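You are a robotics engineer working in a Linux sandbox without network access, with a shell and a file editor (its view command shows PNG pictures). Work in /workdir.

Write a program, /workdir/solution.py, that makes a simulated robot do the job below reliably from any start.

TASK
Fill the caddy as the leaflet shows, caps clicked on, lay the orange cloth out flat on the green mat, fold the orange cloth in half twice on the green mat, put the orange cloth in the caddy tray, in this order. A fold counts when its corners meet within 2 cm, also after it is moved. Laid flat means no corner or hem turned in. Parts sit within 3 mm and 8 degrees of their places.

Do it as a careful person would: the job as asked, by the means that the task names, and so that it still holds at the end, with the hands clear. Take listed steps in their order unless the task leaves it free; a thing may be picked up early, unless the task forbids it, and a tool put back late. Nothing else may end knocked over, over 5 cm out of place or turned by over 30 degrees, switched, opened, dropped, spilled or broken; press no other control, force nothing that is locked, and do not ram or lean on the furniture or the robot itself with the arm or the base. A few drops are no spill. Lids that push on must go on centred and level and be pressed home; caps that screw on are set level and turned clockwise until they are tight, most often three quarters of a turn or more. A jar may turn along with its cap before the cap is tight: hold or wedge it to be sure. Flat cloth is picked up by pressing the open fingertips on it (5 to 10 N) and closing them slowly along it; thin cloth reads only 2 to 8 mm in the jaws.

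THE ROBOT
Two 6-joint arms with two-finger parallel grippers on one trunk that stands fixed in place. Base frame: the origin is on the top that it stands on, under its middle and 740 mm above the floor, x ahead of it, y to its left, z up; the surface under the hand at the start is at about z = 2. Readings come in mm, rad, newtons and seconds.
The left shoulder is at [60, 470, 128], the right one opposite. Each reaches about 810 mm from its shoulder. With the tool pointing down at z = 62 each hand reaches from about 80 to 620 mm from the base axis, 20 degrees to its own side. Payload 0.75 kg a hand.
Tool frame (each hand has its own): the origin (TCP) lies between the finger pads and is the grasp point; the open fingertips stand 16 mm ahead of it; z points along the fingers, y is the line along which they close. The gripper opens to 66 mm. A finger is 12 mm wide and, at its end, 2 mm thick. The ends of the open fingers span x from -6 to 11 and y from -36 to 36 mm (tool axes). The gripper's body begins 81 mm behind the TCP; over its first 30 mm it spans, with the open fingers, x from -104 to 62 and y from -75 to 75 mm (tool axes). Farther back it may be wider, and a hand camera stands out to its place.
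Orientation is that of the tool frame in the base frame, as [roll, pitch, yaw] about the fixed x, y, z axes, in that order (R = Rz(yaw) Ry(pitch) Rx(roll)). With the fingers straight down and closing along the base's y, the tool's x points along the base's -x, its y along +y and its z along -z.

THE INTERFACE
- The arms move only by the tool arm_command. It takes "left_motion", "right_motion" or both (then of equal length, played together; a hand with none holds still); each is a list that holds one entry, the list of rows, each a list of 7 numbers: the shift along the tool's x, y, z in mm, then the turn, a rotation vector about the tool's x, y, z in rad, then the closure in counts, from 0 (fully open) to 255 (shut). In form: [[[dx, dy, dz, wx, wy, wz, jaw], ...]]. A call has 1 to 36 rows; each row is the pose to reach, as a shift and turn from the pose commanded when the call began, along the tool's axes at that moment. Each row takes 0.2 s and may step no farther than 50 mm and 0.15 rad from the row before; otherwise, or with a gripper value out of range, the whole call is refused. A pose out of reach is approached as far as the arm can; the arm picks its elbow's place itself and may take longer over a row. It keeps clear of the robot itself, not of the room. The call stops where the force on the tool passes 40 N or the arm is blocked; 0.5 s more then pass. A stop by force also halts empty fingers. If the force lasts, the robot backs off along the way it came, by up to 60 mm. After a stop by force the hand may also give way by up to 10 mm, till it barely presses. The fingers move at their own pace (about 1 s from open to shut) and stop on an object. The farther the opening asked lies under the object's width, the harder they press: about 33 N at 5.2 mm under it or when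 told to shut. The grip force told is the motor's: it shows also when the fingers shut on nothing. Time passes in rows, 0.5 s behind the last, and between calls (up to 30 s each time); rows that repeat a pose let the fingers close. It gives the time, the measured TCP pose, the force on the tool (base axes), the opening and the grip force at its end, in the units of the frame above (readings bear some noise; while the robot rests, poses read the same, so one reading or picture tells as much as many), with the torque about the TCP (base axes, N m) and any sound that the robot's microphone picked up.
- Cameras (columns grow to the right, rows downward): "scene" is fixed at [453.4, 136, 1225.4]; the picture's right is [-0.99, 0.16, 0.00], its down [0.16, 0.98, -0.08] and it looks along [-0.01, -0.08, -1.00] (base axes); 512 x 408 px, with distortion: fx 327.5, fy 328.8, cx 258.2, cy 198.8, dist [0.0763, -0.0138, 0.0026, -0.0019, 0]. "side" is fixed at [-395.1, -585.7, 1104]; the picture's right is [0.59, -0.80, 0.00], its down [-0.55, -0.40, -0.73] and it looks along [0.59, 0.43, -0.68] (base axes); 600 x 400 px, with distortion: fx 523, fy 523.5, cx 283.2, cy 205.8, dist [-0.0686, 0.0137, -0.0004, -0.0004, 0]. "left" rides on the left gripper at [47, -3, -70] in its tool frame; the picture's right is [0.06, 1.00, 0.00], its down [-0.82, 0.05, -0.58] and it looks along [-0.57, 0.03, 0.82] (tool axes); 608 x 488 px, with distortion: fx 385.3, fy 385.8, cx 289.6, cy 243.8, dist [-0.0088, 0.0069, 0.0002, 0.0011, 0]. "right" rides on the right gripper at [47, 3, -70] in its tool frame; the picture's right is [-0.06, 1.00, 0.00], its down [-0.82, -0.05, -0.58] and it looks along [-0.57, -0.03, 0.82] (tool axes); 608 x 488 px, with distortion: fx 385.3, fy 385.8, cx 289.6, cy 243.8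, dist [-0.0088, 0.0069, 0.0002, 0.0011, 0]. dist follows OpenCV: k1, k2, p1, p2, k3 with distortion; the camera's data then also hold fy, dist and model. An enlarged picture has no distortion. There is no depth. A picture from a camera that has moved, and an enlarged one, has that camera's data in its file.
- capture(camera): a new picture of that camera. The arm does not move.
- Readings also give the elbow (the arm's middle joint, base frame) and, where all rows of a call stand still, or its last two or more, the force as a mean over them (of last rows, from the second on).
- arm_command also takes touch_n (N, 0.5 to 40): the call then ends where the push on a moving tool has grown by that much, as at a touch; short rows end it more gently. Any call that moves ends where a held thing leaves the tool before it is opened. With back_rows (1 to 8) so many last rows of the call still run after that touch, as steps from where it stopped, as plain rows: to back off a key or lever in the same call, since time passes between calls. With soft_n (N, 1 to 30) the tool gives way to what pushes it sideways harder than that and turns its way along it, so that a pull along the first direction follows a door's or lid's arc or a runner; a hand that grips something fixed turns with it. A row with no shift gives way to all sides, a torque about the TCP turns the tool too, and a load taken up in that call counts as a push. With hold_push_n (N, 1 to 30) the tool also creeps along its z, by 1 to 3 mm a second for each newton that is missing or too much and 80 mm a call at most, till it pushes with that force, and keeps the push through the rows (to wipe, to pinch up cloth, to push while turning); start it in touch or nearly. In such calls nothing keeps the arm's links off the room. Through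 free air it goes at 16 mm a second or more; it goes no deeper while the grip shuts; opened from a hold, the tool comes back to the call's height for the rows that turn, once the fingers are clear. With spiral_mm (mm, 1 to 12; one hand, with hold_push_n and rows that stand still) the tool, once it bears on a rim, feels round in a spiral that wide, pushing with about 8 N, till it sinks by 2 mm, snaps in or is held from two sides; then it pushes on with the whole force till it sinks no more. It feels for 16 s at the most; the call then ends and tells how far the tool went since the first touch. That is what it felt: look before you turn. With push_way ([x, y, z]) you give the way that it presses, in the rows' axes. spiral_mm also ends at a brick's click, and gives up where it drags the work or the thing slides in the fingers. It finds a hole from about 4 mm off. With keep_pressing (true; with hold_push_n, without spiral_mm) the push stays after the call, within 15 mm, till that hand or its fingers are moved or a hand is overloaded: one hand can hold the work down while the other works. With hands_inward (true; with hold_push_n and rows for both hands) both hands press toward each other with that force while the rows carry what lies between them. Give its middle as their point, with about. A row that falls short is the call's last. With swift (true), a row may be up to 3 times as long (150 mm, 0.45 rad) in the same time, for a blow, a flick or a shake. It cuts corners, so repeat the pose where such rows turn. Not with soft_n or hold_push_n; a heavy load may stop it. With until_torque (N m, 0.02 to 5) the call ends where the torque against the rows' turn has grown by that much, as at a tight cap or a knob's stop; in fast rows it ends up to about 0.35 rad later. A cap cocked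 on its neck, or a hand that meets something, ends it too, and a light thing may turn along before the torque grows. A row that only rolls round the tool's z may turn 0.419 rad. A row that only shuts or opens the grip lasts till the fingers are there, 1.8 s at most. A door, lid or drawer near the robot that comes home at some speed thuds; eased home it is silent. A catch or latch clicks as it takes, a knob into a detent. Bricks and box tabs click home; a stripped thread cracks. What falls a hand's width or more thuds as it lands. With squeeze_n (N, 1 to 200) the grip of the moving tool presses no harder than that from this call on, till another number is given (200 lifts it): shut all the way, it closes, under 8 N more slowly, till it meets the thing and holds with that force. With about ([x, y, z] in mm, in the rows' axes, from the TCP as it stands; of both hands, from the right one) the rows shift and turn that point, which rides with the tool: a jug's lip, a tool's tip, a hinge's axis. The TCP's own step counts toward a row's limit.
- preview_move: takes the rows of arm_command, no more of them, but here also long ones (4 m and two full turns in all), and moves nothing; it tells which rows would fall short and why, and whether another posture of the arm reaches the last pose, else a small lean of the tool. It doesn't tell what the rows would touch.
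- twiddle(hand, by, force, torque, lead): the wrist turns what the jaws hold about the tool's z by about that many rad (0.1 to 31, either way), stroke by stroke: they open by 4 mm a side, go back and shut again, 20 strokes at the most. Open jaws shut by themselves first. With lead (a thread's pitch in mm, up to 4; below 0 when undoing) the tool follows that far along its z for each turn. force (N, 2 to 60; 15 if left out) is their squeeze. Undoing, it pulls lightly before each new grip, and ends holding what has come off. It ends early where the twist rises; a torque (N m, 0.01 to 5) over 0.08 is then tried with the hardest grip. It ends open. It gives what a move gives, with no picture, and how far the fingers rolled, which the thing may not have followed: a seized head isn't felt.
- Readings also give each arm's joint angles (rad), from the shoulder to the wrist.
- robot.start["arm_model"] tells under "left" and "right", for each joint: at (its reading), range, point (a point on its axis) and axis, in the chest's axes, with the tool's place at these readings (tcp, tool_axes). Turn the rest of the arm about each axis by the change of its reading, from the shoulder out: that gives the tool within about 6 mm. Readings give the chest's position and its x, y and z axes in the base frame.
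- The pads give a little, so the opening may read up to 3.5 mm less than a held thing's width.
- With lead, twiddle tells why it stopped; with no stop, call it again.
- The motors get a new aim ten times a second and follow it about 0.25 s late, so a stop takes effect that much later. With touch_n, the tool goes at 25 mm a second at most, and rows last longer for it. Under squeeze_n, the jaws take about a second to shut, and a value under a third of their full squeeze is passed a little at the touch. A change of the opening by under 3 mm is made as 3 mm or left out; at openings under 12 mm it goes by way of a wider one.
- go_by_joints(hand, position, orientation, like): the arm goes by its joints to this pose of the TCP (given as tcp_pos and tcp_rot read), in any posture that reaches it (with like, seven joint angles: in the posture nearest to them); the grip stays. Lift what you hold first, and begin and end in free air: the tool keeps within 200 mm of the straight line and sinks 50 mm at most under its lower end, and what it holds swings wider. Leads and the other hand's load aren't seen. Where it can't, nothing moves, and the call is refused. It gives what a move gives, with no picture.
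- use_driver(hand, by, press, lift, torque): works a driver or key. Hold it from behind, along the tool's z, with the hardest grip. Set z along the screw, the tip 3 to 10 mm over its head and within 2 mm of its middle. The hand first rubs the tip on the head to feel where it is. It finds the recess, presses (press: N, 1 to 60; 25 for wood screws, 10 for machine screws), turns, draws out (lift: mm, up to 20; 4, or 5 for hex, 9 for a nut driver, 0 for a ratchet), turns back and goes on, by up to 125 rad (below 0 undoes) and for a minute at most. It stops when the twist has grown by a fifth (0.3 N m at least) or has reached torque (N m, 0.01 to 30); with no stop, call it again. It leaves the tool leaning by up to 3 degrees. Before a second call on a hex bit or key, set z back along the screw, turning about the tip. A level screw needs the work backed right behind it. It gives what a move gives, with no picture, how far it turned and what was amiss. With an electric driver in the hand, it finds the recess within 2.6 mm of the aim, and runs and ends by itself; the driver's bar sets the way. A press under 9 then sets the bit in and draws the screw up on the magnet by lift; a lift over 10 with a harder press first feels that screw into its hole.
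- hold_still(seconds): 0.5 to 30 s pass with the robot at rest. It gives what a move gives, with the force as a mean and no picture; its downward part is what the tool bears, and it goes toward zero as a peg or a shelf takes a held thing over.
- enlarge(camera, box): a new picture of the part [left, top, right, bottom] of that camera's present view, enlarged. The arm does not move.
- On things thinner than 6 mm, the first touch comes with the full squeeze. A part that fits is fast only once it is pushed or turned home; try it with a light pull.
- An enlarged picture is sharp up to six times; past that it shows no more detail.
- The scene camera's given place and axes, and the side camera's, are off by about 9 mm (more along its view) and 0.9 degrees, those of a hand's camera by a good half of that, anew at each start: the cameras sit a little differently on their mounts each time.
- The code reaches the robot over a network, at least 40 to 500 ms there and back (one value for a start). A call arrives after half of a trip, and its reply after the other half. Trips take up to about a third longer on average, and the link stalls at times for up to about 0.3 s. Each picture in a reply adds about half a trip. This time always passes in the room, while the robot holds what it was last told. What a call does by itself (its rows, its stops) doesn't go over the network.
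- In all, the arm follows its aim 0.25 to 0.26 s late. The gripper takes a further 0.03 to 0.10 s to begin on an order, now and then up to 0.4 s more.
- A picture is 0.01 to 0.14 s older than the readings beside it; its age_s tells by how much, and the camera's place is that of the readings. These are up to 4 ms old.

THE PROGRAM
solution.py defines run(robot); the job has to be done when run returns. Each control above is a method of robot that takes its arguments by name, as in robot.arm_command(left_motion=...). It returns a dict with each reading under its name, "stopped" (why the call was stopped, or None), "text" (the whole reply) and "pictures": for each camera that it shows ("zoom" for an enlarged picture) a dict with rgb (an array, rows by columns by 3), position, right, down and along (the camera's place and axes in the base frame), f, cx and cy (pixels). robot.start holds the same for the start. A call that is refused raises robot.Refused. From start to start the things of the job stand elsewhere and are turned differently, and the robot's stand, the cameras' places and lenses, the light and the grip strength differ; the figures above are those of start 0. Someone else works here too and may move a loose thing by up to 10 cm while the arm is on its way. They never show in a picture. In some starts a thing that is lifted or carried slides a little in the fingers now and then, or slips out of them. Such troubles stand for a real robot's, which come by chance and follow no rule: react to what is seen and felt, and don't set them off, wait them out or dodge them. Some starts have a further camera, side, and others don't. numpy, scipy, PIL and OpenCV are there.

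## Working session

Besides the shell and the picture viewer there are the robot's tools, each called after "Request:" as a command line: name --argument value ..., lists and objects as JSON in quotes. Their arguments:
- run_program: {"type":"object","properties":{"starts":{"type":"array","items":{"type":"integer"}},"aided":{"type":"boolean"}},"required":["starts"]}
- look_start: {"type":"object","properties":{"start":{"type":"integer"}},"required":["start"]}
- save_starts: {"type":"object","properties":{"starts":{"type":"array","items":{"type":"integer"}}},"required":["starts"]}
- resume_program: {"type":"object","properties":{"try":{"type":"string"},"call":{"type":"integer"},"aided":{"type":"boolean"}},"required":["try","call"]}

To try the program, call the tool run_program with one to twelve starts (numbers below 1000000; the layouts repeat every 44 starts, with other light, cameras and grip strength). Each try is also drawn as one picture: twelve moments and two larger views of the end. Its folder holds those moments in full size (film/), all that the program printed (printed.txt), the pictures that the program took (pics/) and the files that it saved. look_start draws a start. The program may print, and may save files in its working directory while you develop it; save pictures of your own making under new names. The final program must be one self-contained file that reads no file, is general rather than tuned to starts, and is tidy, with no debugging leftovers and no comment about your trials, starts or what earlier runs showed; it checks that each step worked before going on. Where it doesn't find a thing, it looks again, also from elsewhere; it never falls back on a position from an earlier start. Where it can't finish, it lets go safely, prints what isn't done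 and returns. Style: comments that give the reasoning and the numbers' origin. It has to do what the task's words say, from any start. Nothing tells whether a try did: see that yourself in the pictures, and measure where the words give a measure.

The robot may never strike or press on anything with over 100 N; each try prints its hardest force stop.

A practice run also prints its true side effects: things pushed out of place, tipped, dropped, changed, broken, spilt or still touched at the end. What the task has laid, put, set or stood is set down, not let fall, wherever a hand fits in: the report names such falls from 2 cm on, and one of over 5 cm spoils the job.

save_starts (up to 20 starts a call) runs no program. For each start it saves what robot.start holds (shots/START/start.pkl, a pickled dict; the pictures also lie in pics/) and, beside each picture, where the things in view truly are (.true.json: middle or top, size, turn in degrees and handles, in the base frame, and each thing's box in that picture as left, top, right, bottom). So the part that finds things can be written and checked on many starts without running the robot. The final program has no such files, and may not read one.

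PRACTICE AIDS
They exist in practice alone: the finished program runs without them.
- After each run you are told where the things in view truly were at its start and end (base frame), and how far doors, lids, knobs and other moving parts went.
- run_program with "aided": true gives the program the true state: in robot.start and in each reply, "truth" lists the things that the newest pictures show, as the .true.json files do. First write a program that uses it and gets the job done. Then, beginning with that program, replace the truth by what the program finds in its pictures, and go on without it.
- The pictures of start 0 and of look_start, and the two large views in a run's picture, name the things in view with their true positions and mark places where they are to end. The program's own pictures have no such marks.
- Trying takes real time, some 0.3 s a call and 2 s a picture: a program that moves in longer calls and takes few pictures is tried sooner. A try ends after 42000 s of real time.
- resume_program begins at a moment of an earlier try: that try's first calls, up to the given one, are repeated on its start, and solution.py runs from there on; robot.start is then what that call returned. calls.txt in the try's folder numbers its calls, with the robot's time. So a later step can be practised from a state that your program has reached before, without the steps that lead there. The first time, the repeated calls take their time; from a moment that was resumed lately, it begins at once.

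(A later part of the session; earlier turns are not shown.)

View /workdir/v/a.png

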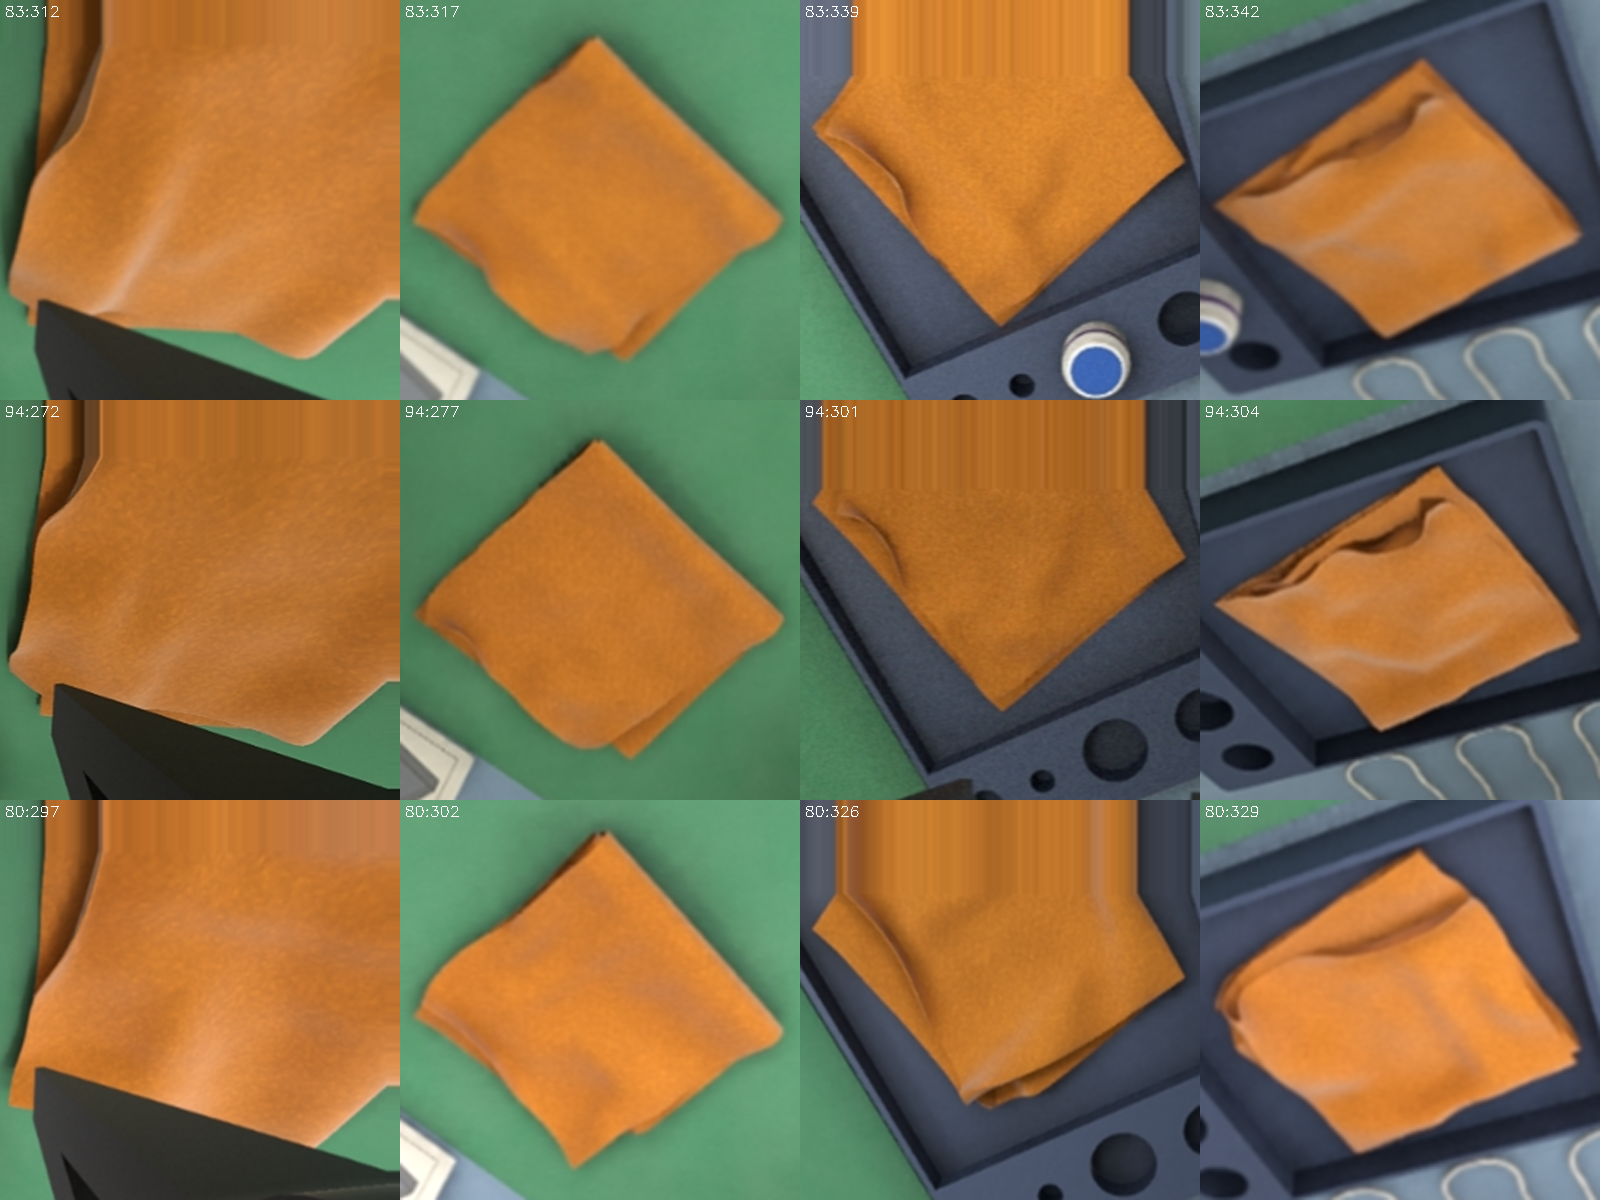

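```bash
cd /workdir && ls && wc -l src/*.py
```

```text
an1.py
base.py
cache_o.pkl
cal.pkl
cal2.pkl
cl.py
col.py
cz.py
cz2.py
dry.py
dry10.py
dry11.py
dry2.py
dry3.py
dry4.py
dry5.py
dry6.py
dry7.py
dry8.py
dry9.py
e1.py
e2.py
e3.py
ed.py
f10.pkl
f10.py
f11.py
f12.pkl
f12.py
f13.py
f14.py
f15.py
f16.py
f17.py
f18.py
f19.py
f2.py
f3.py
f4.py
f5.py
f6.py
f7.py
f8.pkl
f8.py
f9.py
f_cloth_old.py
f_cloth_v2.py
f_cloth_v3.py
f_cloth_v5.py
f_cloth_v6.py
f_cloth_v7.py
f_cloth_v8.py
f_cloth_v9.py
final.py
fit0.py
fit1.py
fit2.py
fit3.py
fit4.py
fit5.py
fit6.py
fl.py
fq.py
fs.py
fw.py
g_fold_v2.py
g_fold_v8.py
kl.py
last.sh
lay.py
lay2.py
lay3.py
mk.sh
mont.py
off.py
p13.py
p14.py
pairs.py
pc.py
pics
pl2.py
pl3.py
plan.py
pm.py
pq.py
pr2.py
prof.py
ps.py
ps2.py
pv.py
pw.py
pz.py
reach.py
replay.py
runs
shots
smoke.py
solution.py
src
src_v10
src_v12
src_v13
src_v14
st.py
start0
summ.py
t1.py
t10.py
t11.py
t12.py
t13.py
t14.py
t2.py
t20.py
t21.py
t22.py
t3.py
t30.py
t31.py
t32.py
t33.py
t4.py
t40.py
t41.py
t42.py
t5.py
t50.py
t51.py
t52.py
t6.py
t60.py
t61.py
t7.py
t70.py
t8.py
t9.py
tilt.py
tips.py
v
x1.py
x10.py
x11.py
x12.py
x13.py
x14.py
x15.py
x16.py
x17.py
x18.py
x19.py
x2.py
x20.py
x21.py
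x3.py
x30.py
x31.py
x32.py
x33.py
x34.py
x4.py
x40.py
x41.py
x42.py
x43.py
x5.py
x5lib.py
x6.py
x7.py
x8.py
x9.py
   320 src/a_core.py
   347 src/b_sight.py
   290 src/c_rig.py
   330 src/d_parts.py
    76 src/dev.py
    18 src/devc.py
    30 src/devk.py
   495 src/e_caddy.py
   738 src/f_cloth.py
   281 src/g_fold.py
    64 src/h_main.py
  2989 total
```

```bash
cd /workdir && cat src/g_fold.py | head -520
```

```text
# ---------------------------------------------------------------------------
# Folding the cloth and putting it away.
#
# A cloth that hangs from the line of its fold has its halves level by their own weight, so the
# first fold is made by lifting it there and laying it down from its hems.  A pinch from above takes
# only the top layer of two; so for the second fold one hand raises the near end by the fold that
# it still holds, the other gets a finger under both corners, and they turn that end over like a page.
# ---------------------------------------------------------------------------

FLAT_LEAN = 1.0  # with the jaws wide open, the gripper's body then just clears the table
SMOOTH_LAYERS = 2.25  # two layers that are clamped smoothly by their faces read less than this


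def upper_side(axes):
    """The way from the lower finger to the upper one."""
    return axes[:, 1] * np.sign(axes[2, 1])


def lower_finger_at(point, axes, width):
    return tip_pose(point + (width / 2 + 1) * upper_side(axes), axes)


def lower_finger_of(arm):
    return tip_of(arm) - (arm.width / 2 + 1) * upper_side(arm.pose[1])


class Folding(Flattening):
    def __init__(self, rig):
        super().__init__(rig)
        # Folded once, the cloth lies along the mat's x, where each arm reaches both its ends.
        self.middle = self.mat.world([-22, min(-90 - self.mat.place[1], 10), CLOTH_TOP])
        self.uneven = 0

    def trim(self, arms, within=2.5):
        """Shifts the commands by what the tools lack of their targets; unlike settle() it learns nothing from that."""
        for _ in range(3):
            rows = {arm: [(arm.forward(arm.goal), arm.aim)] for arm in arms if length(arm.pose[0] - arm.target[0]) > within}
            if not rows:
                return
            for arm in rows:
                arm.aim = (arm.aim[0] + 0.8 * (arm.pose[0] - arm.target[0]), arm.aim[1])
            self.rig.send(rows)

    def shift_and_grip(self, orders):
        """Each hand works its fingers evenly while it goes to a pose; orders are (pose, jaw)."""
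        rows = {}
        for arm, (pose, arm.jaw) in orders.items():
            plan = self.rig.rows_for(arm, [between(arm.target or arm.pose, pose, share) for share in np.linspace(0.2, 1, 6)])
            rows[arm], arm.target = [(arm.forward(q), arm.command_for(q)) for q in plan], pose
        self.rig.send(rows, gradually=True)

    def trailing(self, arm, tip, axes, tilt):
        """The pose with the fingers tilted toward the cloth that trails to the right, as far as they can be."""
        for angle in np.arange(tilt, -0.01, -0.05):
            pose = tip_pose(tip, turn(-self.along * angle) @ axes)
            if arm.reaches(pose, 0.7):
                return pose
        return self.eased(arm, tip, turn(-self.along * tilt * (arm is self.rig.left)) @ axes)

    def fold_first(self, outline):
        """Returns the outline of the cloth folded once.  The left hand still holds the fold's near end."""
        rig, right = self.rig, self.rig.right
        far_left, far_right, near_right, near_left = outline.corners(X)
        near, far = (near_left + near_right) / 2, (far_left + far_right) / 2
        line = unit(far - near)
        spots = {}
        for arm, end, inward in zip(rig.arms, (near, far), (line, -line)):
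            tip = outline.edge(end, inward) + 11 * inward
            # Pressing bends the arm so that the finger away from its shoulder rises; that one starts lower.
            spots[arm] = tip, turn(0.007 * np.sign(arm.shoulder[1]) * line) @ needed(self.hand_at(arm, tip, bearing(-line), True))[1]
        # Where the right hand has to lean, it needs room toward the robot.
        self.hover({arm: self.facing(arm, tip - 22 * line * (arm is rig.left), axes) for arm, (tip, axes) in spots.items()})
        for arm, inward in zip(rig.arms, (line, -line)):
            # The close look tells how far the hem is; where its middle is, the corners told better.
            tip, axes = spots[arm]
            spots[arm] = Outline([rig.picture(arm)], tip, 120).edge(tip - 11 * inward, inward, 14) + 11 * inward, axes
        self.pinch(spots, 33)
        # A ridge that is gathered evenly reads 1.5 to 4.5 mm.  Any other lets one half slip out farther
        # than the other, so it is pushed flat again; only if that keeps happening does it have to do.
        if not all(1.45 < arm.width < 4.5 or (holds(arm) and self.uneven >= 5) for arm in rig.arms):
            self.uneven += 1
            self.slide({arm: (0 * Z, jaw_for(PINCH_WIDTH)) for arm in rig.arms}, PINCH_FORCE)
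            self.lift(rig.arms, 110)
            raise Setback("the pinch did not gather the cloth evenly")
        self.lift(rig.arms, 45)
        middle, span = (spots[right][0] + spots[rig.left][0]) / 2, length(spots[right][0] - spots[rig.left][0])
        end, angle = self.middle + 55 * self.left_way, wrap(bearing(self.along) - bearing(line))

        def go(steps, **options):
            rig.move({arm: [self.trailing(arm, at_height(place, z) + side * span / 2 * turn(Z * angle * share) @ line,
                                          tool_axes(bearing(-line) + angle * share), tilt) for place, z, share, tilt in steps]
                      for arm, side in zip(rig.arms, (-1, 1))}, speed=105, free=False, **options)

        # The hems touch down with the hands at 125 mm.  They are brought in at a glancing angle and
        # then drawn along, so that no corner stays turned under.
        reach = (end[1] + 262)
        steps = [(end - back * self.left_way, z, 1, tilt) for back, z, tilt in
                 ((reach, 158, 0.4), (reach - 10, 134, 0.42), (reach - 80, 114, 0.5), (reach - 172, 34, 0.6), (0, 15, 0.6))]
        go([(middle + 0.15 * (steps[0][0] - middle), 160, 0, 0), ((middle + steps[0][0]) / 2, 165, 0.5, 0.2), steps[0]], rest=3)
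        self.note("hang")
        self.check_hold(rig.arms)
        go(steps[1:])
        self.note("laid")
        self.check_hold(rig.arms)
        place, axes = right.pose
        right.target = None
        self.shift_and_grip({right: ((place + 12 * self.left_way, axes), jaw_for(30))})
        self.lift([right], 110)
        views = (rig.view_of(right, self.middle + 25 * self.along, 0, lean, 0, 430, 0.15) for lean in np.arange(0, 0.9, 0.1))
        rig.swing({right: next(pose for pose in views if right.reaches(pose, 0.6))}, jaws={right: 0})
        return Outline([rig.look(right)], self.middle)

    def take_corners(self, corner, along):
        """The right hand gets a finger under the raised end, and clamps both layers near their corner.

        Returns where it holds them, and the tool's axes.
        """
        rig, right = self.rig, self.rig.right
        inward = np.cross(Z, along)
        # The right hand leans away from the left one throughout: a turn in the cloth's plane would warp it.
        axes = turn(-inward * FLAT_LEAN) @ turn(along * 0.42) @ tool_axes(bearing(along), 0, -np.pi / 2)

        def finger(depth, aside, z):
            return lower_finger_at(at_height(corner + depth * along + aside * inward, z), axes, FULL_WIDTH)

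        # There the hem is 45 mm high, midway between the lower finger's shank and the upper one's tip.
        entry = 0.62 * (tip_of(rig.left) - corner) @ inward
        rig.swing({right: finger(-35, -50, 70)}, jaws={right: 0})
        for _ in range(2):
            rig.move({right: [finger(-25, 10, 25), finger(-8, entry, 9)]}, speed=110)
            self.trim([right])
            self.shot("before", right)
            # The lower layer sags inward; the finger has to be well past its hem before it makes for the corners.
            for pose in (finger(38, entry, 7), finger(37, 30, 7)):
                rig.move({right: [pose]}, speed=50, free=False)
                self.trim([right])
                self.shot("slid", right)
            place = at_height(corner + 36 * along + 28 * inward, 21)
            self.shift_and_grip({right: (tip_pose(place, axes), SHUT)})
            self.shot("clamped", right)
            if HELD < right.width < SMOOTH_LAYERS:
                return place, axes
            self.shift_and_grip({right: (finger(36, 30, 14), 0)})
            rig.move({right: [finger(-25, 30, 14)]}, speed=60, free=False)
        raise Setback("the fingers did not get both corners smoothly")

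    def fold_second(self, outline):
        rig, left, right = self.rig, self.rig.left, self.rig.right
        along, inward, _ = outline.box(X)[0].T
        # The raised end comes forward by so much that it doesn't draw the rest along, and toward the
        # corners by so much that its hem stays all but taut.
        fold_start, fold_axes = at_height(tip_of(left) - 18 * inward + 22 * along, 70), left.pose[1]
        left.target = None
        rig.move({left: [tip_pose(fold_start, fold_axes)]}, speed=60, free=False)
        self.trim([left], 5)
        outline = Outline([rig.picture(right)], self.middle)
        far_fold, near_corner = outline.farthest(along + inward), outline.farthest(-along - inward)
        far_corner = outline.squared(along, -inward)
        self.shot("lifted %s" % np.round([far_fold[:2], far_corner[:2], near_corner[:2]]).tolist())
        corner_start, flat = self.take_corners(near_corner, along)
        overhang, span = (tip_of(right) - near_corner) @ along, length(tip_of(left) - tip_of(right))
        # The hem is taut between the hands, so the rest of its length hangs out beyond the right one.
        # The upper half is left some 7 mm long, since carrying draws it back by as much.
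        corner_end = at_height(far_corner - (overhang + 4) * along + np.clip(113 - span, 20, 42) * inward, 15)
        fold_end = at_height(far_fold - 15 * along - 17 * inward, 20)
        paths = {left: [], right: []}
        for share in np.linspace(0, 1, 11)[1:]:
            rise, turned = np.sin(np.pi * share), min(1, 1.6 * share)
            corner = corner_start + share * (corner_end - corner_start) + rise * 82 * Z
            hem = fold_start + share * (fold_end - fold_start) + rise * (62 * Z + 12 * inward) - corner
            # Hands that pulled against each other would spring apart on letting go, and drag the layers along.
            hem *= min(1, (span + 3) / length(hem))
            paths[left].append(self.eased(left, corner + hem, fold_axes @ turn(-Z * np.pi * turned)))
            paths[right].append(self.eased(right, corner, turn(inward * FLAT_LEAN * min(1, 1.3 * share)) @ flat))
        rig.move(paths, speed=90, turning=0.8, free=False)
        self.trim(rig.arms, 3)
        self.shot("over %s" % np.round([fold_end[:2], corner_end[:2]]).tolist(), right, left)
        self.check_hold(rig.arms)
        # The left hand's lower finger stays between the layers while it opens.  The right hand's
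        # near finger stays too, and then strokes the corners down, which stand up in front of it.
        # It has to stay clear of the lying layers, which it would drag along.
        fold_axes, stroking = left.target[1], turn(-inward * 0.2) @ right.target[1]
        corner_end += 4 * Z + 2 * inward
        self.shift_and_grip({left: (lower_finger_at(fold_end, fold_axes, 22), jaw_for(22)),
                             right: (lower_finger_at(corner_end, stroking, 36), jaw_for(36))})
        self.shot("open", right)
        rig.move({left: [lower_finger_at(fold_end + 24 * inward + 8 * Z, fold_axes, 22)],
                  right: [lower_finger_at(corner_end + overhang * along - 16 * inward, stroking, 36)]}, speed=60, free=False)
        self.shot("stroke", right)
        rig.move({left: [(left.target[0] + 16 * inward + 62 * Z, fold_axes)], right: [raised(right.target, 90)]}, speed=80, free=False)
        self.shot("off", right)
        for arm in rig.arms:
            rig.fix_aim(arm)

    def check_folded(self, outline, size, slack, fill):
        """The outline has to be a full rectangle of this size; a layer that is off makes it larger, or ragged."""
        if not outline.found:
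            raise Setback("the cloth is not where it was")
        measured = outline.box(X)[1]
        self.note("box %s fill %.3f hidden %d" % (measured.round(), outline.area / measured.prod(), len(outline.cut)), outline)
        # Should it have to be laid out again, only a corner on its open side is of use.
        self.closed = list(outline.corners(X)[[0, 3] if measured[0] > 200 else [0, 2, 3]])
        if np.any(np.abs(measured - size) > slack) or outline.area < fill * measured.prod():
            raise Setback("the layers of the cloth do not lie on each other")

    def fold_twice(self, outline):
        """Returns the outline of the cloth, folded twice."""
        self.busy = True
        once = self.fold_first(outline)
        # A fold stands up as a loop, and its outer side adds some 6 mm.  Corners that are 2 cm apart
        # leave about 7 % of the rectangle bare.
        self.check_folded(once, (CLOTH_SIDE + 5, CLOTH_SIDE / 2 + 7), 7, 0.93)
        self.fold_second(once)
        twice = self.find(self.middle + CLOTH_SIDE / 4 * self.along)
        self.check_folded(twice, CLOTH_SIDE / 2, 14, 0.9)
        # No picture shows corners that lie under others, but it is known where they lay before.  Of the
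        # 2 cm allowed, 6 mm are left for the first fold, and for how far the second drew them along.
        along, inward, _ = once.box(X)[0].T
        beyond = twice.squared(along, -inward) - once.squared(along, -inward)
        self.note("beyond %s" % beyond[:2].round())
        if length(beyond) > 14.5:
            raise Setback("the corners of the second fold do not meet")
        return twice

    def carry(self, outline):
        """The left hand takes the second fold, which ties all layers together, and tows the cloth into the tray."""
        rig, arm, caddy = self.rig, self.rig.left, self.rig.caddy
        _, _, near_right, near_left = outline.corners(X)
        tail = outline.box(X)[0][:, 0]

        def hand(tail):
            """The fingers close across the fold, the outer one lower.  For the reach's sake they lean along it too."""
            return turn(Z * bearing(tail)) @ turn(-Y * 0.45) @ turn(-X * 0.35 * tail[0] ** 2) @ tool_axes(np.pi / 2)

        edge = outline.edge((near_right + near_left) / 2, tail)
        for depth in (26, 32, 38):
            self.hover({arm: drawn_back((edge, hand(tail)), 110)})
            edge = Outline([rig.picture(arm)], edge, 120).edge(edge, tail, 20)
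            # The outer finger slides on the mat, and pushes the edge up against the inner one, which stays.
            self.touch({arm: (edge + (depth - 8) / 2 * tail + 8 * Z, hand(tail))}, (depth + 8) / 0.9, 4)
            self.shot("down", arm)
            self.slide({arm: ((depth + 8) / 2 * tail, SHUT)}, 4, 11)
            if arm.width > HELD:
                break
            self.lift([arm], 35)
        else:
            raise Setback("the pinch missed the cloth")
        self.shot("pinched", arm)
        self.lift([arm], 10)
        way, tray = caddy.axes[:, 1], caddy.world(TRAY_MIDDLE)
        route = [tip_of(arm)] + [at_height(tray + ahead * way + aside * X, z) for ahead, aside, z in
                                 (((edge - tray) @ way + 25, -42, 18), (-190, -36, 20), (-125, -27, 46), (-70, -20, 46), (20, -10, 32), (59, -9, 14))]
        path = []
        for start, end in zip(route, route[1:]):
            count = 1 + int(length(end - start) / 25)
            for k in range(count):
                # The hand turns as the cloth does, which follows it like a trailer 150 mm long.
                tail = unit(at_height(150 * tail - (end - start) / count, 0))
                path.append(tip_pose(start + (k + 1) / count * (end - start), hand(tail)))
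        rig.move({arm: path}, speed=100, free=False)
        self.trim([arm], 4)
        self.shot("in", arm)
        rig.stay({arm: jaw_for(30)}, rows=3)
        rig.move({arm: [raised(path[-1], 40), raised(path[-1], 130)]}, speed=80, free=False)
        self.shot("off", arm)
        rig.fix_aim(arm)

    def check_in_tray(self):
        caddy = self.rig.caddy
        outline = self.look(caddy.world(TRAY_MIDDLE))
        self.check_folded(outline, CLOTH_SIDE / 2 + 4, 14, 0.925)
        # The two loops add 6 mm to the sides, and a half that has slid by 2 cm adds at least as much again.
        if outline.box(X)[1].sum() > CLOTH_SIDE + 12.5:
            raise Setback("the layers of the cloth have slid on each other")
        out = np.abs(caddy.own(outline.rim) - TRAY_MIDDLE)[:, :2].max()
        self.note("out %.0f" % out)
        if out > TRAY_HALF + 12:
            raise Setback("the cloth lies over the tray's rim")
        return outline
```

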